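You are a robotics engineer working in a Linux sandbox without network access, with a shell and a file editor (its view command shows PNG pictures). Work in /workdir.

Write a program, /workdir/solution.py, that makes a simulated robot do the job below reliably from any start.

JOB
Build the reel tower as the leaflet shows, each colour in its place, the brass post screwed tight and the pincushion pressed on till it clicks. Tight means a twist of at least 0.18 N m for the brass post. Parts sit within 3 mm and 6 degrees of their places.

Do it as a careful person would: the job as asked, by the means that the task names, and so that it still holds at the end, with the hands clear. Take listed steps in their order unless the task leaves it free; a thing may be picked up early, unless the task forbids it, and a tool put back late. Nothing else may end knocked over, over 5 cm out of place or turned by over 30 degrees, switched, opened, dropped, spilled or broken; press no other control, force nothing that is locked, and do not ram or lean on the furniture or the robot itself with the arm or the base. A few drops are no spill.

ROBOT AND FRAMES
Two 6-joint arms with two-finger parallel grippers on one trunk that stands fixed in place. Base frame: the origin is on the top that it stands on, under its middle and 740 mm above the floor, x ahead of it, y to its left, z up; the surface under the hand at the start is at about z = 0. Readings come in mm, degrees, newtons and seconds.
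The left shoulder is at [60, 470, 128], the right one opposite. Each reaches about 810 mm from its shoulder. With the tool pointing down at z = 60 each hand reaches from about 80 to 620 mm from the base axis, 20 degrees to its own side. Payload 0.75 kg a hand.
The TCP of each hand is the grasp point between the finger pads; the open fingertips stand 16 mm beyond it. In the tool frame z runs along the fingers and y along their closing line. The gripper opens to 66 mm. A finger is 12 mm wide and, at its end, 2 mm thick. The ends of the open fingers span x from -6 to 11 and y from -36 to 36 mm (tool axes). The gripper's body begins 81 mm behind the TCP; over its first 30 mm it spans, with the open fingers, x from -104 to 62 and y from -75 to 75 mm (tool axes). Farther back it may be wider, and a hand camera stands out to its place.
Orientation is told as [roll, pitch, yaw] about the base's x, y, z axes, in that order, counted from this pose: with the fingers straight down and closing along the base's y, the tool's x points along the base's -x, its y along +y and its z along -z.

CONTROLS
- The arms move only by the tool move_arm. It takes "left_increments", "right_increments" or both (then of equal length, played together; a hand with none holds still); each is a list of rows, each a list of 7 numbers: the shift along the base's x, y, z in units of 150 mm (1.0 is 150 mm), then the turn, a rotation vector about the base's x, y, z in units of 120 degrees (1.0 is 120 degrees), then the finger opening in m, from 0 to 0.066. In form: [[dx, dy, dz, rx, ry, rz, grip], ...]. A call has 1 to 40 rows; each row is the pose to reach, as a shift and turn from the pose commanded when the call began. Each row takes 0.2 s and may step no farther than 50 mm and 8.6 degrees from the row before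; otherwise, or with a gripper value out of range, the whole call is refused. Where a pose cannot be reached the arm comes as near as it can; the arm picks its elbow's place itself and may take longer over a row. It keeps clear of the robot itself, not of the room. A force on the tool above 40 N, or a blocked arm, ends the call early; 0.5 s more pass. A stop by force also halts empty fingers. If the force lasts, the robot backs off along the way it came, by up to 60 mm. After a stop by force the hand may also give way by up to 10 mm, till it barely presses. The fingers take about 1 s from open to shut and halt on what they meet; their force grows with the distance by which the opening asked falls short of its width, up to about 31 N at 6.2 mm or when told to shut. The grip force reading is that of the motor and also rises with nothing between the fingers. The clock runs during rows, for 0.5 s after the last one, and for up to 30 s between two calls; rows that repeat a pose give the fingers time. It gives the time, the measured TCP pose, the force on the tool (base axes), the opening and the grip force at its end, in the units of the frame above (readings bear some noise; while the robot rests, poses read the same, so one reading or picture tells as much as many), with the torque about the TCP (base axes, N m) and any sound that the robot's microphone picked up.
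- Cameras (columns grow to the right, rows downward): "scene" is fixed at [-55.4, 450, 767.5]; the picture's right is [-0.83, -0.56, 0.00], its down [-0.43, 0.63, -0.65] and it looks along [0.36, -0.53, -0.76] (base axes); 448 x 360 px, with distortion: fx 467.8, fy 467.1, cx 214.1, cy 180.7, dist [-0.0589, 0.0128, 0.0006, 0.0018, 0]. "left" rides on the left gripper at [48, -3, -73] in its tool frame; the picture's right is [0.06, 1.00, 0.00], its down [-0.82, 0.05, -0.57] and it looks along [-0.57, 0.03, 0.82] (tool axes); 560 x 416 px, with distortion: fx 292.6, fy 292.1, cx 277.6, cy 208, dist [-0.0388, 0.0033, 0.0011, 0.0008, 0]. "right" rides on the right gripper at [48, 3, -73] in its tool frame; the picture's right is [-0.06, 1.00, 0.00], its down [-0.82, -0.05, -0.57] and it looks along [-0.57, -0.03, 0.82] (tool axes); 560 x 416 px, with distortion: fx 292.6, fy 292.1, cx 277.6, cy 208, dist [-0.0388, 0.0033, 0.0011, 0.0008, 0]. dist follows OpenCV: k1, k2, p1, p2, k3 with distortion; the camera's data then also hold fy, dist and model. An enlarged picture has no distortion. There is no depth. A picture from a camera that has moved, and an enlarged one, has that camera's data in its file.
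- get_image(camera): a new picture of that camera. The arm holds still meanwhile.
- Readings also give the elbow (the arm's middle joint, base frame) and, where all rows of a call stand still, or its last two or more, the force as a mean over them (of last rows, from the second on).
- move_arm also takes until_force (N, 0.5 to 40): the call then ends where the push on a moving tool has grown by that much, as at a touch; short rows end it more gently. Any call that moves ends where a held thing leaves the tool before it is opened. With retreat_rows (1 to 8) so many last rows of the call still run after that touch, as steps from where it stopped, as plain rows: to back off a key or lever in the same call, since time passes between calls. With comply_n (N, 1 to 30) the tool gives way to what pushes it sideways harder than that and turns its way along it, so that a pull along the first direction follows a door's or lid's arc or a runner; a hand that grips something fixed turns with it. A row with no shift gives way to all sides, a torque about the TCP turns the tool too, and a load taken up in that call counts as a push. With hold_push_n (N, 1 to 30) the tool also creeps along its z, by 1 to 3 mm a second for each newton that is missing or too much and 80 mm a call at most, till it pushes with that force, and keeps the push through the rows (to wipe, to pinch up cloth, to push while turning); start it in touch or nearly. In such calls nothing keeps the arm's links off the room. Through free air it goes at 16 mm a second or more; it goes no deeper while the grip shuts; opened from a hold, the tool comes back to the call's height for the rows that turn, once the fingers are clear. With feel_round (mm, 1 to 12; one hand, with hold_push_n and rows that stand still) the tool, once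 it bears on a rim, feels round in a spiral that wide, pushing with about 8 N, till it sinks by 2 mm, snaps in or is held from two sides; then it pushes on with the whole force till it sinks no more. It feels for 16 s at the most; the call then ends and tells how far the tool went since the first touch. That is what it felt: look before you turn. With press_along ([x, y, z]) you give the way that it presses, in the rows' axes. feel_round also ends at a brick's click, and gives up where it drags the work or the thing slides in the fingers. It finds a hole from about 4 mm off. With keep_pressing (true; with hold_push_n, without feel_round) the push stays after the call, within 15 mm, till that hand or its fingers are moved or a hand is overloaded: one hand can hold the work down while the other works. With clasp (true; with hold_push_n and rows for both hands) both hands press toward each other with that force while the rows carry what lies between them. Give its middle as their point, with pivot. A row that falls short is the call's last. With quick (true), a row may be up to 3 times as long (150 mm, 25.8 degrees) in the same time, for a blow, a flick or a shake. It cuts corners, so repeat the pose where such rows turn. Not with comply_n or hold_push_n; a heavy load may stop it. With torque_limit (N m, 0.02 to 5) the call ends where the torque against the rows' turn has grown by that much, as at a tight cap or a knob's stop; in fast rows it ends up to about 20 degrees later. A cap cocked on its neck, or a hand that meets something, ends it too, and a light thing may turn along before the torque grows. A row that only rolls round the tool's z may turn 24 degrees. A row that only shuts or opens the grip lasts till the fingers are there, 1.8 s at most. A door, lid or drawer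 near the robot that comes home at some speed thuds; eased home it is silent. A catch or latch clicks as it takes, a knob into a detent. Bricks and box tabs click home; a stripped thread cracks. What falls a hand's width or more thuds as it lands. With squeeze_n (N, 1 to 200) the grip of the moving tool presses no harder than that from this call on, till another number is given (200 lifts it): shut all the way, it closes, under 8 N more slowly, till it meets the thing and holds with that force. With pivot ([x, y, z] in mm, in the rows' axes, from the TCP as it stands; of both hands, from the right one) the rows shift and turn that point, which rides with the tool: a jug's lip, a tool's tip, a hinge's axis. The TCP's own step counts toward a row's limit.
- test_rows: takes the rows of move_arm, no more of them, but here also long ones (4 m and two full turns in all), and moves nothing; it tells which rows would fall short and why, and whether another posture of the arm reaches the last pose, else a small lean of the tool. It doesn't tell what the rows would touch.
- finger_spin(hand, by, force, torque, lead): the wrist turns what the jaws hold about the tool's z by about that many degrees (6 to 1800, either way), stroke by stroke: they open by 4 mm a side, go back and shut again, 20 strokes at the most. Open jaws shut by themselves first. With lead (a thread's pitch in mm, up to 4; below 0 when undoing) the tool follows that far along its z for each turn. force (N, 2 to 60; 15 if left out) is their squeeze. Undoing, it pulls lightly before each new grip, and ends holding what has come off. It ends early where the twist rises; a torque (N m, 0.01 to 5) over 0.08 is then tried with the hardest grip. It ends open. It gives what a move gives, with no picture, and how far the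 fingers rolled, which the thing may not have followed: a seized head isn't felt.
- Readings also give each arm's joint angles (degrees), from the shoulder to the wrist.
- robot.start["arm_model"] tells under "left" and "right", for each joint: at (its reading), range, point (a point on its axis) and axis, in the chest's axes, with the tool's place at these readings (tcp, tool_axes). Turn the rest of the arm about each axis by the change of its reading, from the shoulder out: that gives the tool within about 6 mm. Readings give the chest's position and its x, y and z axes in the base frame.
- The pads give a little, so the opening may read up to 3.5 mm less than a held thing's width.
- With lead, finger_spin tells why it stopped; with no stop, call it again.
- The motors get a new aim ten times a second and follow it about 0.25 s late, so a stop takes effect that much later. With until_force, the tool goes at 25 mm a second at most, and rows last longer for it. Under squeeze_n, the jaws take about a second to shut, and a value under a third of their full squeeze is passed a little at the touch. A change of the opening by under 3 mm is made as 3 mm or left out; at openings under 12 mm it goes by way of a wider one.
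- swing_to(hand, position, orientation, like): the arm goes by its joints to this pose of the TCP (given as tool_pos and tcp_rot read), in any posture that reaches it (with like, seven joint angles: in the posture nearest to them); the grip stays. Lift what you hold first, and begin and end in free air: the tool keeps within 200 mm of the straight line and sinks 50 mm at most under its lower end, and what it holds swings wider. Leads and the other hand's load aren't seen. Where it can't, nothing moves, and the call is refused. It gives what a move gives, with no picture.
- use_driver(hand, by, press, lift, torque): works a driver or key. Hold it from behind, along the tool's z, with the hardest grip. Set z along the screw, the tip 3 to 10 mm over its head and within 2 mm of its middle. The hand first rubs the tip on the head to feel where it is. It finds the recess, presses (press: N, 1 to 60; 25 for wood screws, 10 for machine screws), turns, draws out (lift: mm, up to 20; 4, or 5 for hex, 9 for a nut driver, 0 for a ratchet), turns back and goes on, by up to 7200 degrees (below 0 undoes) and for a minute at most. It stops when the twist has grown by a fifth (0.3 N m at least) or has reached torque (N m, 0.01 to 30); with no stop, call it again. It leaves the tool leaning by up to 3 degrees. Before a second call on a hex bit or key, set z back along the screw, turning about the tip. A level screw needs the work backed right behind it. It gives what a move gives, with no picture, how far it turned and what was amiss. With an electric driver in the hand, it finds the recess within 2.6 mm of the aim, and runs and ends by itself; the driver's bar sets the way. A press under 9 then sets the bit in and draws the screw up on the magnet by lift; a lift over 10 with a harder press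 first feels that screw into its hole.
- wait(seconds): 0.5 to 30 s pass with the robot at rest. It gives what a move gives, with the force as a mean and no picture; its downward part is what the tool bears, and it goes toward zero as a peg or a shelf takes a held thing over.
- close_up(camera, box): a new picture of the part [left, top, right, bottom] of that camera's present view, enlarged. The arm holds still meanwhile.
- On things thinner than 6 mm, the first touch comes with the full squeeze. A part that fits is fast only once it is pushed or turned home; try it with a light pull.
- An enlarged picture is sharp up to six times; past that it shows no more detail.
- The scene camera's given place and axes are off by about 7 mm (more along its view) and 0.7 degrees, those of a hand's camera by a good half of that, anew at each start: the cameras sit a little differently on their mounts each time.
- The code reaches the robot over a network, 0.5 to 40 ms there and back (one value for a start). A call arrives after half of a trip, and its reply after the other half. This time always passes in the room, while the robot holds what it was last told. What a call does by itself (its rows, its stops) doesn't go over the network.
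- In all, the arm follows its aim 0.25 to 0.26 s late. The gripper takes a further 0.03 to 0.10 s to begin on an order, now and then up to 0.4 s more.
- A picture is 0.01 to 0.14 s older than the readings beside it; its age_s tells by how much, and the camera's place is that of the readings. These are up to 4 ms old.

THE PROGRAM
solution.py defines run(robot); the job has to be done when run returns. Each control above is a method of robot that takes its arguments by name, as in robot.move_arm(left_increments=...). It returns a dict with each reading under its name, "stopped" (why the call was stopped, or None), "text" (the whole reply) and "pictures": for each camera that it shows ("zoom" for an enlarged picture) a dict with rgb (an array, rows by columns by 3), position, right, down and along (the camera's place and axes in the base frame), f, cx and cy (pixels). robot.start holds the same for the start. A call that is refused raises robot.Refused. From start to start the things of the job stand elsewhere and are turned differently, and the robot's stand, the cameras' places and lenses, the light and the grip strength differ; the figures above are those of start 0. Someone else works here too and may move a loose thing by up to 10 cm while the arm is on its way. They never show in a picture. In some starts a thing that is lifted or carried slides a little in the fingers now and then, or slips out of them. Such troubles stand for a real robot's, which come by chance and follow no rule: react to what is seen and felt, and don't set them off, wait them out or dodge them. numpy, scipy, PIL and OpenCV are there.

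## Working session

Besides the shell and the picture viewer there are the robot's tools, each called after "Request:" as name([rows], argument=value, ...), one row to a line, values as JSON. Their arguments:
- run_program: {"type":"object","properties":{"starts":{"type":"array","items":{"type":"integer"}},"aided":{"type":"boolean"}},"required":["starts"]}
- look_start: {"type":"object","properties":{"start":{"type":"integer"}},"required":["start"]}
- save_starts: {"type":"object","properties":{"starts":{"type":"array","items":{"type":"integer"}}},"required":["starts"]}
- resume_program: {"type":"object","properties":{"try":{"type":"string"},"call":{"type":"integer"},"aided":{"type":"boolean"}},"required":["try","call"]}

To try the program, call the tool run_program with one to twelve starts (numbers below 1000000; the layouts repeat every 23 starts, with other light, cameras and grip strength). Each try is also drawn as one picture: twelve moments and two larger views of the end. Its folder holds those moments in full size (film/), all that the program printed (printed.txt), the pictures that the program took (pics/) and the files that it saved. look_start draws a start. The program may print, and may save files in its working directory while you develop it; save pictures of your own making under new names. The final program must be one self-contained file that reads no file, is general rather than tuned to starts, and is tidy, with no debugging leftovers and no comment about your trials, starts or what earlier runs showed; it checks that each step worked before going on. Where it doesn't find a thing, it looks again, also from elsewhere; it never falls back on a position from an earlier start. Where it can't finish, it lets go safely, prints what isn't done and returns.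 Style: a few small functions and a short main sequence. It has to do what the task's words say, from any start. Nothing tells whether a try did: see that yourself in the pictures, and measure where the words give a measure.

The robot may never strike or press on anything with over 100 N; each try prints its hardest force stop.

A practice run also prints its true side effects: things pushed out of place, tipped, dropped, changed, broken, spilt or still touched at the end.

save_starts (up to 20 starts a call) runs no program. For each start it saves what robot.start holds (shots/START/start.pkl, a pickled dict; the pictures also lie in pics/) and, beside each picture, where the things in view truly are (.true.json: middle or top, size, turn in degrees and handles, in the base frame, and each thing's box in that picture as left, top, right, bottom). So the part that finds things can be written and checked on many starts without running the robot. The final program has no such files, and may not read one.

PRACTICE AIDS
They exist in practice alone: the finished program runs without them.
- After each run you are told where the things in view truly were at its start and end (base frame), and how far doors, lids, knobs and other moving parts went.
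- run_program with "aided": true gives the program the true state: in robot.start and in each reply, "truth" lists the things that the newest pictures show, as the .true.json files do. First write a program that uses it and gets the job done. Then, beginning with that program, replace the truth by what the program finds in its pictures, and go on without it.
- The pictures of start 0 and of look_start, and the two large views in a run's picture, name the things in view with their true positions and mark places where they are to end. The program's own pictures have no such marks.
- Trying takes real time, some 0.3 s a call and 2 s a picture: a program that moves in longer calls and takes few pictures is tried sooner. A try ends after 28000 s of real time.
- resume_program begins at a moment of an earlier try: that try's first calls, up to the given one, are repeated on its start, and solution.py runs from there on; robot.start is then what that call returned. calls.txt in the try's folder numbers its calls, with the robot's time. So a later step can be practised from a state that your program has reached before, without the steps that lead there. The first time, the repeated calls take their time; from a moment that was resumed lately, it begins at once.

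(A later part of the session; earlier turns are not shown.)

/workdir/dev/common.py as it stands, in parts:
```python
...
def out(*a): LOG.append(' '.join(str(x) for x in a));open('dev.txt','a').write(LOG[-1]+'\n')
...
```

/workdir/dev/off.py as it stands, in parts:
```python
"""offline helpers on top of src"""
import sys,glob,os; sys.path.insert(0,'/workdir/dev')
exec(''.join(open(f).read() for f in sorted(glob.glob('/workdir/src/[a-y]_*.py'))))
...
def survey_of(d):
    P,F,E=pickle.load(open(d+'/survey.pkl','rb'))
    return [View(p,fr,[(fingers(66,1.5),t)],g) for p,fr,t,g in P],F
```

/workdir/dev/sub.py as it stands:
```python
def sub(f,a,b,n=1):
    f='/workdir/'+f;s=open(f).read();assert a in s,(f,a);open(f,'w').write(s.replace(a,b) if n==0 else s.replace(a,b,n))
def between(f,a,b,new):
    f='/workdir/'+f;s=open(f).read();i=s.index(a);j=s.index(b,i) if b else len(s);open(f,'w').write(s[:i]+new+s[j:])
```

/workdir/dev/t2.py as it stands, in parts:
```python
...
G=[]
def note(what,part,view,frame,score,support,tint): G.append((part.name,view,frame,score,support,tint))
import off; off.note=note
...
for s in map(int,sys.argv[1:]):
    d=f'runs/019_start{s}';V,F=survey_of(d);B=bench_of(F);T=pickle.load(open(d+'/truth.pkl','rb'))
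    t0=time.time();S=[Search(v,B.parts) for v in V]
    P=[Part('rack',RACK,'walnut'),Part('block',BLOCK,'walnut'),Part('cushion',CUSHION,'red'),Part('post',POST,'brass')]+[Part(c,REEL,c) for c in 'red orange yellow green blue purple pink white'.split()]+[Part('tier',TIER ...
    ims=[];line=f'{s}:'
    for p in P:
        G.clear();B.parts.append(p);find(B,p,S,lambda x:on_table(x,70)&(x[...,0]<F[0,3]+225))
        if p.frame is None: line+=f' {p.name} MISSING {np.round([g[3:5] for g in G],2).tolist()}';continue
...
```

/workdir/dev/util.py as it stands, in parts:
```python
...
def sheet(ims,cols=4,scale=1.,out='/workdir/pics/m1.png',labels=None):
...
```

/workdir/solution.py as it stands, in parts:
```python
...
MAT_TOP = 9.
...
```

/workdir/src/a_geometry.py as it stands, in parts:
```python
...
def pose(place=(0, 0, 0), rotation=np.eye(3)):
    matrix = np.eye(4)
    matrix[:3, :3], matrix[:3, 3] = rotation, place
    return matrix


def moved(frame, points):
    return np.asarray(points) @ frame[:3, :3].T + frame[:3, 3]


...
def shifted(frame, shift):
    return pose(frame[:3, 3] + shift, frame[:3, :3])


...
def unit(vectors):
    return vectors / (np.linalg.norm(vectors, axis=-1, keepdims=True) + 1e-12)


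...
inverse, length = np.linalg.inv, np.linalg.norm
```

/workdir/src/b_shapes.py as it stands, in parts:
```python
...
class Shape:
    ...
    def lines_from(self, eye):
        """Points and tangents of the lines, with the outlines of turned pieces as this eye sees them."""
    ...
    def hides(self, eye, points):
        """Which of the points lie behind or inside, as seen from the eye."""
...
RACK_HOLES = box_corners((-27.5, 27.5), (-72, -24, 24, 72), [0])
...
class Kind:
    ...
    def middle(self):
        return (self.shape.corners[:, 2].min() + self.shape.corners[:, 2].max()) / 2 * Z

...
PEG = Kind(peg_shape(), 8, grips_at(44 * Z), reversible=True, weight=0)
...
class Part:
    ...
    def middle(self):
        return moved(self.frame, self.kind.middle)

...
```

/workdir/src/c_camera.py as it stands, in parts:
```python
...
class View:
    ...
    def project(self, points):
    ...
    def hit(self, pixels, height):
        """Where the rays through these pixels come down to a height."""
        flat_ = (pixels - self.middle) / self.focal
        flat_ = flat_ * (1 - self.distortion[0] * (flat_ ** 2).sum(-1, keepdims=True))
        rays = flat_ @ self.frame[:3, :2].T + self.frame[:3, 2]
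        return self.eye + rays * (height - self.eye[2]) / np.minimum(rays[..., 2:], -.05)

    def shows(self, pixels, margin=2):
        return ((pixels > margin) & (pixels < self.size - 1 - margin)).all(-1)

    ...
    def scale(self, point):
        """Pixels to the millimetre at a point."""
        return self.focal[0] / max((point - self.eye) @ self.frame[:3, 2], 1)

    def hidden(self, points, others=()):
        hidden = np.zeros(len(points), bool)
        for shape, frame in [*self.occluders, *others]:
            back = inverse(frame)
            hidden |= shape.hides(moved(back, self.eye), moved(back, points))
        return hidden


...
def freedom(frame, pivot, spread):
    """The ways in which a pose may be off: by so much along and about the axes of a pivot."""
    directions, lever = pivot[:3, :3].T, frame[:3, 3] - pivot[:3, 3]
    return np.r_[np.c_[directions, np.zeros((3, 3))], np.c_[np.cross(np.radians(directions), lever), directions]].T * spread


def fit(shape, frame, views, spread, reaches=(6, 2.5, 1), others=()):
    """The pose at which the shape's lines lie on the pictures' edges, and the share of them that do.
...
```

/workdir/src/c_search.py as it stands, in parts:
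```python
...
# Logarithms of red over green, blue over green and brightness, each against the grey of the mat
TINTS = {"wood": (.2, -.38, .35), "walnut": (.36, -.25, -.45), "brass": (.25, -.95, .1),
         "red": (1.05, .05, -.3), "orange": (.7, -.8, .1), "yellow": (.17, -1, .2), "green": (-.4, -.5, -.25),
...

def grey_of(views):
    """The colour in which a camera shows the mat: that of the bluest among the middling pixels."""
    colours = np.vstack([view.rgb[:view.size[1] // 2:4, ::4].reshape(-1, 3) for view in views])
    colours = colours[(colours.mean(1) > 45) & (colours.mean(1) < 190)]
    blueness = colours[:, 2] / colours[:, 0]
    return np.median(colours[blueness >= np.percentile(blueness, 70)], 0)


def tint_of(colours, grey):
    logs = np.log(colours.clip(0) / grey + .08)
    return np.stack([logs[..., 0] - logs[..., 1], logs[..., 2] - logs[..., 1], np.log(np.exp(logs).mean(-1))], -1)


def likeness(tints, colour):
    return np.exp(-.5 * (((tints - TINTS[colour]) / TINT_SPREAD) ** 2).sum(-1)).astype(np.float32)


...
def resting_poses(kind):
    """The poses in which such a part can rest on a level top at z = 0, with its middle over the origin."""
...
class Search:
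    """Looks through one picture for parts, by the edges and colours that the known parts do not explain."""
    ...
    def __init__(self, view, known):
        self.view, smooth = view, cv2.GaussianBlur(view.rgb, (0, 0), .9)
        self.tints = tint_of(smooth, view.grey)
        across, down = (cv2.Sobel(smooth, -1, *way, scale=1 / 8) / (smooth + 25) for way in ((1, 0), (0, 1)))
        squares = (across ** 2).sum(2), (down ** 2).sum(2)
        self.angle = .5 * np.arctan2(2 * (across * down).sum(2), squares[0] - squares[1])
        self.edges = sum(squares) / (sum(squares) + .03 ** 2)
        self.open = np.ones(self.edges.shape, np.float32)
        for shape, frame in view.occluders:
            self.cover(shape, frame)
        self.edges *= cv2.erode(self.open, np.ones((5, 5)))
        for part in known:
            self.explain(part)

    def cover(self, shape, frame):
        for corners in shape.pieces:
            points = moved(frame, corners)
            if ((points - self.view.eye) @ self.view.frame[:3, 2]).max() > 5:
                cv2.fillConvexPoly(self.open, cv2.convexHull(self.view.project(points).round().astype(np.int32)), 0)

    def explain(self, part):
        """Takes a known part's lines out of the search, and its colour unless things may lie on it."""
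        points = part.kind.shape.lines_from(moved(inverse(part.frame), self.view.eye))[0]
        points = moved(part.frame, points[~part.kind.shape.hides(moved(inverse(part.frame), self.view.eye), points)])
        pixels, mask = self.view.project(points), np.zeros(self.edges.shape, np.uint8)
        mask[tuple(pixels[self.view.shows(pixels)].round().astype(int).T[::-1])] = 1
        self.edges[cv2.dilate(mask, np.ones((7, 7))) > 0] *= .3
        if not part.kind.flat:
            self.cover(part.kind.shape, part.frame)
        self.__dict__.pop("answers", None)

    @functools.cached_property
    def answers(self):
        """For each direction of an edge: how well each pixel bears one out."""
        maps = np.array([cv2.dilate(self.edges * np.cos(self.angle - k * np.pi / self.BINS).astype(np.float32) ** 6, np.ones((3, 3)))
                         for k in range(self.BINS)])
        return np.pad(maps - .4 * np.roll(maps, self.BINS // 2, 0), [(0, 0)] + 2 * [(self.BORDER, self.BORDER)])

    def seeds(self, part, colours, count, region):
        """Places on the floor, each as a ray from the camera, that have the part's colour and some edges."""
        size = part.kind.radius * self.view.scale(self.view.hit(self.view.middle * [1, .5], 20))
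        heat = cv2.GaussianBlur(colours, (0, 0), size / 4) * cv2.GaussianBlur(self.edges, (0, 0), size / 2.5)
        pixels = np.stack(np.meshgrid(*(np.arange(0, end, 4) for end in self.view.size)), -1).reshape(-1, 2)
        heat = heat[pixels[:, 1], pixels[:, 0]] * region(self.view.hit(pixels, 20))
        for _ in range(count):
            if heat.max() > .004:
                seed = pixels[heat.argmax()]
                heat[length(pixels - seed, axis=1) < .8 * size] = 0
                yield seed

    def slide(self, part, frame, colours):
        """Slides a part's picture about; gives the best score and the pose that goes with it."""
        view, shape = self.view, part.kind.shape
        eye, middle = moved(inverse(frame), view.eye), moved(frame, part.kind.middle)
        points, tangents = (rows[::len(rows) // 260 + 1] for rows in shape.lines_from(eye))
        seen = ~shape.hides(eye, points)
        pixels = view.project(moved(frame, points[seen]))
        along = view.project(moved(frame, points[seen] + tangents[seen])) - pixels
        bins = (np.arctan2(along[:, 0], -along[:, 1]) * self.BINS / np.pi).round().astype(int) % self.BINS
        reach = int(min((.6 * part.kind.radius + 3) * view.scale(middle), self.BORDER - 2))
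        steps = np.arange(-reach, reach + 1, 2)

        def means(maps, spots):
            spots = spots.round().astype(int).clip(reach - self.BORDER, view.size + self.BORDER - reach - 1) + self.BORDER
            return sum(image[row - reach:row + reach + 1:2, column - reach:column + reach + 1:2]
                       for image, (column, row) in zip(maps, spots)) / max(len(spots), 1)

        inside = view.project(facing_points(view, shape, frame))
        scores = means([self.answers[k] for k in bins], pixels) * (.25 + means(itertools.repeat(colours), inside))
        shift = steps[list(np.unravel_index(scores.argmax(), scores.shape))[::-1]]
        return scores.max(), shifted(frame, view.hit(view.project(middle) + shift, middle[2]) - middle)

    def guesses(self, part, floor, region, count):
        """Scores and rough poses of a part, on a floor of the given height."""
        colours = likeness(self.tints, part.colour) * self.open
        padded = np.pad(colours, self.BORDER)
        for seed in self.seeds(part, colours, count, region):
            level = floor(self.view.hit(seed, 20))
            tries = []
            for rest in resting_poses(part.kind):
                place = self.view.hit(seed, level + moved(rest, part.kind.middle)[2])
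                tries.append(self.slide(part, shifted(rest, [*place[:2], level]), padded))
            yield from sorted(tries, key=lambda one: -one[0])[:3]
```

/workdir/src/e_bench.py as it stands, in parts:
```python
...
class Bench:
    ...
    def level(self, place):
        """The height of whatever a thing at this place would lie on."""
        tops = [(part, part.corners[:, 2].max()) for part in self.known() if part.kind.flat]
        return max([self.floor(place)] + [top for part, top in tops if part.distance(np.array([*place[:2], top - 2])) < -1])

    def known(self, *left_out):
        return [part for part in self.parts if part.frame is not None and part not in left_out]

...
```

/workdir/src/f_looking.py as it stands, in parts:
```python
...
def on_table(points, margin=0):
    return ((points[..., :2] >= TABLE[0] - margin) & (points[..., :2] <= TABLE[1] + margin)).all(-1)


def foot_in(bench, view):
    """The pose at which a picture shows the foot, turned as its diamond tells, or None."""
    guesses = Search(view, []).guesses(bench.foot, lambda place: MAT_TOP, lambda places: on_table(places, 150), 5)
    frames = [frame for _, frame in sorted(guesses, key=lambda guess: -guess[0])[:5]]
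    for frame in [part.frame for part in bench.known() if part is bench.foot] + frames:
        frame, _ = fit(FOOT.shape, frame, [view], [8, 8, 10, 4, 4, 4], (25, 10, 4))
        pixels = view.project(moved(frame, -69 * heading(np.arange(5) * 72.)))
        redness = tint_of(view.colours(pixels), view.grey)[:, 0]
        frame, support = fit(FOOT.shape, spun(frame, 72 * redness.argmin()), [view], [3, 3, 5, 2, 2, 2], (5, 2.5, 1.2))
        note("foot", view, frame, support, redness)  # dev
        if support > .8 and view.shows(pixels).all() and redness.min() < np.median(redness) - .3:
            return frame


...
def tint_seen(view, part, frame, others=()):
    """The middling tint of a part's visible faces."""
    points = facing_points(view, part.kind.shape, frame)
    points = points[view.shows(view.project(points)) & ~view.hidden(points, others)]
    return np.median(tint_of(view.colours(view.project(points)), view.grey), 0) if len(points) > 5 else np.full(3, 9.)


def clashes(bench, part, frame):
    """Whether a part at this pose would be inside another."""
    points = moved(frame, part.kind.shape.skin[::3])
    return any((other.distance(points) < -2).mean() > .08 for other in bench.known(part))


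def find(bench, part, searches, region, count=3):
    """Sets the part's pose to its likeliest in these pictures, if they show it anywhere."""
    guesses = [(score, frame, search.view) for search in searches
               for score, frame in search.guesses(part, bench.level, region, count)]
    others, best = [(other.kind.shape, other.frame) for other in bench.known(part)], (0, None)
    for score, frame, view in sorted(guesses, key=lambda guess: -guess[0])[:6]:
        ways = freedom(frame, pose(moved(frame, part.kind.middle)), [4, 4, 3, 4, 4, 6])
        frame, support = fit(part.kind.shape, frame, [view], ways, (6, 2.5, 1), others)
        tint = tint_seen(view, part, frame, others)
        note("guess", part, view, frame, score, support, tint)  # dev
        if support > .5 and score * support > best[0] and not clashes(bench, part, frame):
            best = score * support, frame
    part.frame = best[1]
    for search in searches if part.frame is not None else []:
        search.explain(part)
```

View /workdir/pics/m1.png

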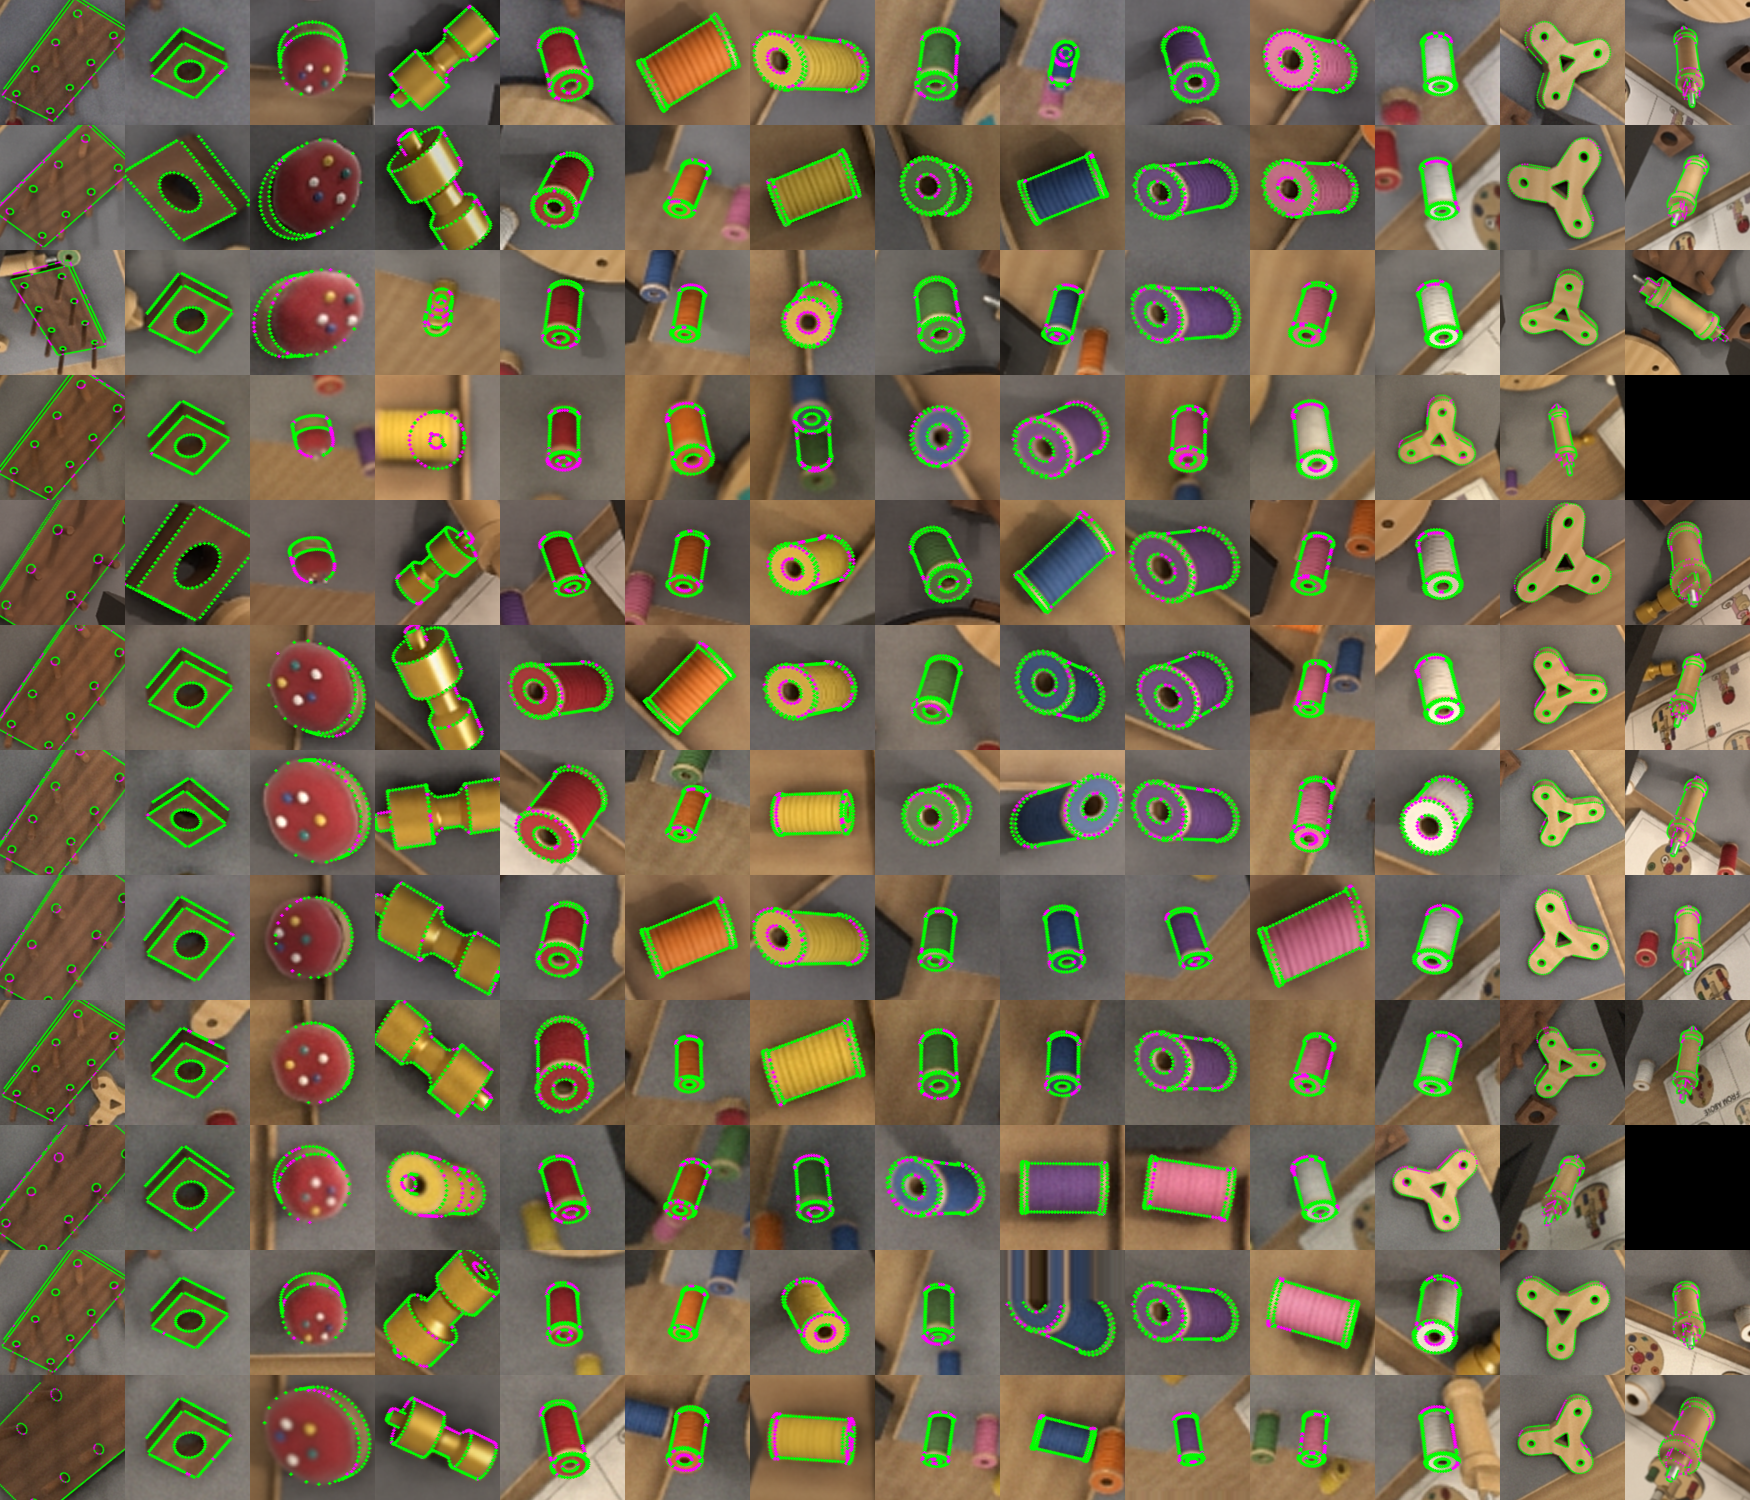

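```bash
cd /workdir && python3 - <<'EOF'
import sys; sys.path.insert(0,'/workdir/dev')
from sub import *
f='src/c_search.py'
between(f,'TINTS = {','def grey_of','''TINTS = {"wood": (.18, -.34, .4), "walnut": (.3, -.27, -.25), "brass": (.21, -.77, .05), "velvet": (.72, .01, -.13),
         "red": (.88, -.04, -.17), "orange": (.54, -.7, .11), "yellow": (.16, -.82, .29), "green": (-.2, -.43, -.05),
         "blue": (-.22, .3, -.1), "purple": (.28, .4, 0), "pink": (.46, .12, .37), "white": (.03, -.07, .5)}
TINT_SPREAD = np.array([.14, .17, .4])


''')
between(f,'    def explain(self','    def slide(self','''    def explain(self, part):
        """Takes a known part's lines out of the search, and its colour unless things may lie on it."""
        eye = moved(inverse(part.frame), self.view.eye)
        points = part.kind.shape.lines_from(eye)[0]
        pixels = self.view.project(moved(part.frame, points[~part.kind.shape.hides(eye, points)]))
        mask = np.zeros(self.edges.shape, np.uint8)
        mask[tuple(pixels[self.view.shows(pixels)].round().astype(int).T[::-1])] = 1
        self.edges[cv2.dilate(mask, np.ones((7, 7))) > 0] *= .3
        if not part.kind.flat:
            self.cover(part.kind.shape, part.frame)

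    @functools.cached_property
    def answers(self):
        """For each direction of an edge: how well each pixel bears one out."""
        maps = np.array([cv2.dilate(self.edges * np.cos(self.angle - np.float32(k * np.pi / self.BINS)) ** 6, np.ones((3, 3)))
                         for k in range(self.BINS)])
        return np.pad(maps - .4 * np.roll(maps, self.BINS // 2, 0), [(0, 0)] + 2 * [(self.BORDER, self.BORDER)])

    def colours(self, colour):
        if colour not in self.likenesses:
            self.likenesses[colour] = np.pad(likeness(self.tints, colour) * self.open, self.BORDER)
        return self.likenesses[colour]

    def seeds(self, part, region):
        """Promise and pixel of the spots that have the part's colour and some edges, and are seen from above."""
        size = part.kind.radius * self.view.scale(self.view.hit(self.view.middle * [1, .5], 20)) / 4
        colours, edges = (cv2.resize(image, None, fx=.25, fy=.25, interpolation=cv2.INTER_AREA) for image in
                          (self.colours(part.colour)[self.BORDER:-self.BORDER, self.BORDER:-self.BORDER], self.edges))
        heat = cv2.GaussianBlur(colours, (0, 0), size / 4) * cv2.GaussianBlur(edges * cv2.dilate(colours, None), (0, 0), size / 2.5)
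        pixels = np.indices(heat.shape)[::-1].reshape(2, -1).T * 4 + 1.5
        places = self.view.hit(pixels, 20)
        heat = heat.ravel() * region(places) * np.interp(unit(self.view.eye - places)[:, 2], [.6, .8], [0, 1])
        while heat.max() > .003:
            seed = pixels[heat.argmax()]
            yield heat.max(), seed
            heat[length(pixels - seed, axis=1) < 3.4 * size] = 0

''')
sub(f,'def slide(self, part, frame, colours)','def slide(self, part, frame)')
sub(f,'itertools.repeat(colours)','itertools.repeat(self.colours(part.colour))')
between(f,'    def guesses(self',None,'''    def guesses(self, part, seed, level):
        """Scores and rough poses of a part about a pixel; `level` gives the height that it would rest on."""
        floor = level(self.view.hit(seed, 20 + part.kind.middle[2] / 2))
        frames = [shifted(rest, [*self.view.hit(seed, floor + moved(rest, part.kind.middle)[2])[:2], floor])
                  for rest in resting_poses(part.kind)]
        return sorted((self.slide(part, frame) for frame in frames), key=lambda guess: -guess[0])[:2]


def best_guesses(part, searches, region, level, count):
    """Score, rough pose and picture of the best guesses at a part, from so many of the likeliest spots."""
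    seeds = [(*seed, search) for search in searches for seed in itertools.islice(search.seeds(part, region), count)]
    guesses = [(*guess, search.view) for _, seed, search in sorted(seeds, key=lambda seed: -seed[0])[:count]
               for guess in search.guesses(part, seed, level)]
    return sorted(guesses, key=lambda guess: -guess[0])[:count // 3 + 3]
''')
sub(f,'self.tints = tint_of(smooth, view.grey)','self.tints, self.likenesses = tint_of(smooth, view.grey).astype(np.float32), {}')
f='src/f_looking.py'
between(f,'    guesses = Search(view, [])','        frame, _ = fit','''    guesses = best_guesses(bench.foot, [Search(view, [])], lambda places: places[:, 0] > 0, lambda place: MAT_TOP, 5)
    for frame in [part.frame for part in bench.known()] + [frame for _, frame, _ in guesses]:
''')
between(f,'def find(bench',None,'''def candidates(bench, part, searches, region, count):
    """Merits and poses at which these pictures may show a part."""
    others = [(other.kind.shape, other.frame) for other in bench.known(part)]
    for score, frame, view in best_guesses(part, searches, region, bench.level, count):
        ways = freedom(frame, pose(moved(frame, part.kind.middle)), [4, 4, 3, 4, 4, 6])
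        frame, support = fit(part.kind.shape, frame, [view], ways, (6, 2.5, 1), others)
        colour = likeness(tint_seen(view, part, frame, others), part.colour)
        merit = score ** .5 * support ** 2 * colour ** .5 * min(view.scale(frame[:3, 3]), 1) ** .5
        note("guess", part, view, frame, score, support, colour, merit)  # dev
        if merit > .16:
            yield merit, part, frame


def find(bench, parts, views, region):
    """Gives those of the parts a pose that the pictures show; where two want one place, the likelier gets it."""
    for count in (9, 30):
        missing = [part for part in parts if part.frame is None]
        searches = [Search(view, bench.known()) for view in views if missing]
        found = [one for part in missing for one in candidates(bench, part, searches, region, count)]
        for _, part, frame in sorted(found, key=lambda one: -one[0]):
            if part.frame is None and not clashes(bench, part, frame):
                part.frame = frame
''')
f='dev/t2.py'
sub(f,'def note(what,part,view,frame,score,support,tint): G.append((part.name,view,frame,score,support,tint))','def note(what,part,view,frame,score,support,colour,merit): G.append((part.name,view,frame,score,support,colour,merit))')
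sub(f,"S=[Search(v,B.parts) for v in V]","G.clear()")
sub(f,"CUSHION,'red'","CUSHION,'velvet'")
between(f,"    for p in P:","        im=draw","""    B.parts+=P;region=lambda x:on_table(x,70)&(x[...,0]<F[0,3]+225)
    find(B,P[:2],V,region);B.parts+=[Part('peg',PEG,'walnut',P[0].frame@pose(h)) for h in RACK_HOLES];find(B,P[2:],V,region)
    for p in P:
        H=[g for g in G if g[0]==p.name]
        if p.frame is None: line+=f' {p.name} MISSING {np.round([g[3:] for g in H],2).tolist()}';continue
        g=[g for g in H if g[2] is p.frame][0]
        rival=max([h[6] for h in H if length(moved(h[2],p.kind.middle)-p.middle)>15],default=0)
        line+=f' {p.name[:3]} {g[6]:.2f}'+(f'/{rival:.2f}' if rival>.1 else '')
""")
EOF
export OMP_NUM_THREADS=1 OPENBLAS_NUM_THREADS=1; (python3 dev/t2.py 2 5 6 7 9 12 & python3 dev/t2.py 13 15 16 18 20 22; wait); python3 -c "
import sys; sys.path.insert(0,'dev')
from util import *
sheet([f'pics/s{s}.png' for s in (2,5,6,7,9,12,13,15,16,18,20,22)],1,.8)
"
```

```text
13: rac 0.54/0.23 blo 0.81/0.31 cus 0.63 pos 0.60 red 0.44/0.13 ora 0.40 yel 0.55 gre 0.39 blu 0.19 pur 0.58 pin 0.34/0.19 whi 0.58 tie 0.90 column MISSING [[0.49, 0.44, 0.99, 0.12], [0.48, 0.4, 0.99, 0.1], [0.47, 0.4, 0.72, 0.09], [0.44, 0.33, 0.99, 0.07], [0.42, 0.34, 0.99, 0.08], [0.41, 0.38, 0.97, 0.08], [0.38, 0.31, 0.79, 0.05], [0.38, 0.32, 0.81, 0.05], [0.37, 0.16, 0.89, 0.01], [0.37, 0.33, 0.82, 0.05], [0.37, 0.35, 0.83, 0.06], [0.37, 0.25, 0.94, 0.04], [0.36, 0.18, 0.95, 0.02], [0.36, 0.24, 0.94, 0.03], [0.36, 0.39, 0.96, 0.08], [0.36, 0.19, 0.89, 0.02], [0.36, 0.24, 0.93, 0.03], [0.35, 0.29, 0.97, 0.05], [0.35, 0.28, 0.96, 0.04]] 39
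15: rac 0.56 blo 0.82/0.21 cus 0.41 pos 0.53/0.23 red 0.44/0.20 ora 0.72 yel 0.49 gre 0.47 blu 0.32 pur 0.38 pin 0.58 whi 0.52/0.21 tie 0.65 col 0.43 27
16: rac 0.61 blo 0.66/0.33 cus 0.77 pos 0.58/0.28 red 0.52/0.17 ora 0.20 yel 0.67 gre 0.36 blu 0.21 pur 0.50 pin 0.33 whi 0.43/0.22 tie 0.77 col 0.39/0.13 35
18: rac 0.53/0.20 blo 0.89/0.18 cus 0.57 pos 0.32/0.23 red MISSING [[0.6, 0.74, 0.0, 0.02], [0.47, 0.52, 0.48, 0.12], [0.45, 0.65, 0.01, 0.02], [0.44, 0.59, 0.02, 0.03], [0.42, 0.39, 0.81, 0.09], [0.4, 0.4, 0.56, 0.08], [0.6, 0.74, 0.0, 0.02], [0.58, 0.72, 0.0, 0.02], [0.49, 0.72, 0.0, 0.02], [0.46, 0.69, 0.0, 0.02], [0.46, 0.68, 0.0, 0.02], [0.46, 0.72, 0.0, 0.02], [0.45, 0.65, 0.01, 0.02], [0.44, 0.59, 0.02, 0.03], [0.35, 0.65, 0.38, 0.12], [0.34, 0.48, 0.15, 0.05], [0.34, 0.66, 0.27, 0.13], [0.34, 0.45, 0.15, 0.04], [0.33, 0.67, 0.27, 0.13]] ora 0.21 yel 0.28 gre 0.31 blu 0.28 pur 0.74 pin 0.54 whi 0.52 tie 0.42 column MISSING [[0.42, 0.3, 0.87, 0.05], [0.42, 0.29, 0.85, 0.05], [0.37, 0.28, 0.93, 0.04], [0.37, 0.36, 0.87, 0.06], [0.37, 0.16, 0.99, 0.02], [0.36, 0.27, 0.97, 0.04], [0.44, 0.29, 0.86, 0.05], [0.42, 0.26, 0.92, 0.04], [0.4, 0.23, 0.92, 0.03], [0.39, 0.24, 0.92, 0.03], [0.39, 0.32, 0.98, 0.06], [0.39, 0.32, 0.91, 0.06], [0.38, 0.33, 0.9, 0.06], [0.37, 0.3, 0.86, 0.05], [0.37, 0.28, 0.93, 0.04], [0.37, 0.36, 0.87, 0.06], [0.37, 0.26, 0.92, 0.04], [0.37, 0.23, 0.9, 0.03], [0.36, 0.28, 0.91, 0.04]] 38
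20: rac 0.65 blo 0.79/0.28 cus 0.53 pos 0.60/0.24 red MISSING [[0.56, 0.74, 0.0, 0.02], [0.49, 0.89, 0.0, 0.02], [0.47, 0.88, 0.0, 0.02], [0.43, 0.48, 0.54, 0.1], [0.41, 0.63, 0.28, 0.12], [0.41, 0.48, 0.77, 0.13], [0.56, 0.74, 0.0, 0.02], [0.55, 0.75, 0.0, 0.01], [0.49, 0.89, 0.0, 0.02], [0.47, 0.88, 0.0, 0.02], [0.37, 0.87, 0.0, 0.02], [0.35, 0.78, 0.0, 0.01], [0.33, 0.4, 0.03, 0.02], [0.3, 0.4, 0.69, 0.07], [0.25, 0.34, 0.0, 0.0], [0.25, 0.37, 0.0, 0.0], [0.24, 0.45, 0.0, 0.0], [0.23, 0.53, 0.0, 0.0], [0.22, 0.45, 0.0, 0.0]] ora 0.19 yel 0.38/0.17 gre 0.37 blu 0.37 pur 0.59 pin 0.64 whi 0.52 tie 0.89 col 0.32/0.13 36
22: rac 0.55 blo 0.72/0.25 cus 0.62 pos 0.32/0.12 red 0.36/0.11 ora 0.39/0.19 yel 0.33 gre 0.22 blu 0.52 pur 0.26/0.24 pin 0.37 whi 0.45/0.14 tie 0.73 col 0.36 24
2: rac 0.60 blo 0.71/0.30 cus 0.64/0.12 pos 0.49/0.18 red 0.37/0.16 ora 0.73 yel 0.53/0.15 gre 0.40/0.20 blu 0.18 pur 0.51 pin 0.41 whi 0.54/0.24 tie 0.67 column MISSING [[0.45, 0.32, 0.87, 0.06], [0.44, 0.31, 0.98, 0.06], [0.43, 0.42, 0.65, 0.09], [0.42, 0.34, 0.87, 0.07], [0.41, 0.33, 0.85, 0.06], [0.4, 0.42, 0.91, 0.11], [0.43, 0.27, 0.99, 0.04], [0.41, 0.3, 0.96, 0.05], [0.41, 0.19, 0.97, 0.02], [0.4, 0.33, 0.89, 0.06], [0.39, 0.29, 0.96, 0.05], [0.39, 0.42, 0.96, 0.09], [0.38, 0.31, 0.98, 0.05], [0.38, 0.26, 0.99, 0.04], [0.38, 0.28, 0.95, 0.05], [0.38, 0.26, 0.96, 0.04], [0.38, 0.3, 0.95, 0.05], [0.37, 0.37, 0.96, 0.08], [0.37, 0.31, 0.96, 0.05]] 40
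5: rac 0.53 blo 0.94/0.18 cus 0.79 pos 0.46/0.23 red 0.45/0.23 ora 0.30 yel 0.68 gre 0.44 blu 0.46 pur 0.65 pin 0.55 whi 0.53 tie 0.93 column MISSING [[0.53, 0.33, 0.98, 0.08], [0.43, 0.27, 0.94, 0.05], [0.4, 0.29, 0.91, 0.05], [0.39, 0.28, 0.93, 0.04], [0.39, 0.31, 0.95, 0.05], [0.38, 0.25, 0.94, 0.03], [0.44, 0.3, 0.93, 0.05], [0.4, 0.17, 0.98, 0.02], [0.39, 0.3, 0.91, 0.05], [0.39, 0.3, 0.97, 0.06], [0.39, 0.31, 0.95, 0.05], [0.38, 0.25, 0.94, 0.03], [0.38, 0.29, 0.91, 0.04], [0.36, 0.31, 0.97, 0.06], [0.36, 0.33, 0.92, 0.05], [0.35, 0.39, 0.93, 0.08], [0.35, 0.3, 0.97, 0.05], [0.35, 0.25, 0.93, 0.03], [0.35, 0.26, 0.94, 0.03]] 39
6: rac 0.57 blo 0.78/0.20 cus 0.59 pos 0.21/0.21 red 0.19/0.15 ora 0.17 yel 0.25 gre 0.49 blu 0.20 pur 0.58 pin 0.24 whi 0.58 tie 0.90 col 0.57/0.15 36
7: rac 0.65 blo 0.79/0.20 cus 0.55 post MISSING [[0.44, 0.58, 0.69, 0.18], [0.38, 0.49, 0.71, 0.11], [0.36, 0.47, 0.7, 0.1], [0.35, 0.57, 0.53, 0.14], [0.34, 0.48, 0.59, 0.1], [0.33, 0.49, 0.59, 0.1], [0.39, 0.41, 0.79, 0.08], [0.38, 0.49, 0.71, 0.11], [0.36, 0.47, 0.7, 0.1], [0.25, 0.57, 0.7, 0.13], [0.23, 0.55, 0.67, 0.11], [0.21, 0.62, 0.9, 0.16], [0.2, 0.59, 0.69, 0.12], [0.2, 0.35, 0.49, 0.04]] red MISSING [[0.46, 0.65, 0.02, 0.04], [0.46, 0.33, 0.16, 0.03], [0.45, 0.43, 0.32, 0.07], [0.41, 0.51, 0.09, 0.05], [0.39, 0.45, 0.27, 0.07], [0.39, 0.32, 0.18, 0.03], [0.46, 0.55, 0.08, 0.06], [0.46, 0.67, 0.03, 0.05], [0.46, 0.65, 0.02, 0.04], [0.21, 0.3, 0.0, 0.0], [0.21, 0.29, 0.0, 0.0], [0.2, 0.28, 0.0, 0.0], [0.11, 0.51, 0.01, 0.01], [0.11, 0.37, 0.0, 0.0], [0.07, 0.75, 0.0, 0.0], [0.06, 0.57, 0.0, 0.0]] ora 0.36/0.14 yel 0.63 gre 0.34 blu 0.27/0.10 pur 0.36 pin 0.34/0.18 whi 0.44 tie 0.70 column MISSING [[0.57, 0.38, 0.96, 0.1], [0.57, 0.34, 0.94, 0.08], [0.47, 0.38, 0.94, 0.08], [0.41, 0.32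, 0.99, 0.07], [0.38, 0.28, 1.0, 0.05], [0.37, 0.29, 0.89, 0.04], [0.4, 0.23, 0.9, 0.03], [0.38, 0.25, 0.89, 0.03], [0.38, 0.28, 1.0, 0.05], [0.38, 0.34, 0.91, 0.06], [0.37, 0.25, 0.91, 0.03], [0.36, 0.24, 0.9, 0.03], [0.36, 0.2, 0.9, 0.02], [0.36, 0.34, 0.8, 0.05], [0.35, 0.17, 0.9, 0.01], [0.35, 0.2, 0.88, 0.02], [0.34, 0.3, 0.99, 0.05], [0.34, 0.24, 0.88, 0.03], [0.34, 0.28, 0.91, 0.04]] 38
9: rac 0.59/0.21 blo 0.92/0.27 cus 0.72 pos 0.43/0.20 red 0.29 ora 0.40 yel 0.30/0.18 gre 0.54 blu 0.52 pur 0.60 pin 0.31 whi 0.49/0.28 tie 0.86 col 0.56/0.12 26
12: rac 0.54 blo 0.90/0.21 cus 0.67 pos 0.51/0.34 red 0.50/0.21 ora 0.66 yel 0.42 gre 0.48 blu 0.18 pur 0.35 pin 0.30 whi 0.47/0.21 tie 0.84 column MISSING [[0.47, 0.31, 0.99, 0.06], [0.47, 0.36, 0.95, 0.08], [0.37, 0.3, 0.94, 0.05], [0.37, 0.25, 0.92, 0.04], [0.37, 0.32, 0.94, 0.06], [0.36, 0.26, 0.94, 0.04], [0.38, 0.27, 0.92, 0.04], [0.37, 0.29, 0.87, 0.05], [0.37, 0.24, 0.85, 0.03], [0.37, 0.25, 0.89, 0.03], [0.36, 0.37, 0.91, 0.07], [0.35, 0.2, 0.97, 0.02], [0.35, 0.35, 0.96, 0.07], [0.35, 0.3, 0.91, 0.04], [0.35, 0.25, 0.91, 0.03], [0.34, 0.32, 0.97, 0.05], [0.34, 0.31, 0.87, 0.05], [0.34, 0.27, 0.98, 0.04], [0.33, 0.2, 0.95, 0.02]] 35
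```

```bash
cd /workdir && python3 - <<'EOF'
import sys; sys.path.insert(0,'dev')
from off import *
rows=[]
for s,p in ((18,(315,-228,31)),(20,(347,-270,31)),(7,(332,-259,31)),(2,(217,-438,31)),(13,(423,-261,67)),(5,(445,30,67)),(7,(424,-188,67))):
    V,F=survey_of(f'runs/019_start{s}');p=np.array(p,float)
    vs_=[v for v in V if v.shows(v.project(p),5) and not v.hidden(p[None]).any()][:7]
    for k in range(7):
        if k<len(vs_):
            v=vs_[k];im=cv2.resize(cv2.getRectSubPix(v.rgb.astype('u1'),(90,90),tuple(map(float,v.project(p)))),None,fx=1.8,fy=1.8)
            cv2.putText(im,f'{unit(v.eye-p)[2]:.2f} {v.scale(p):.1f}',(2,14),0,.5,(0,255,0))
        else: im=np.zeros((162,162,3))
        rows.append(im)
sheet(rows,7,1)
EOF
```

```text
(no output)
```

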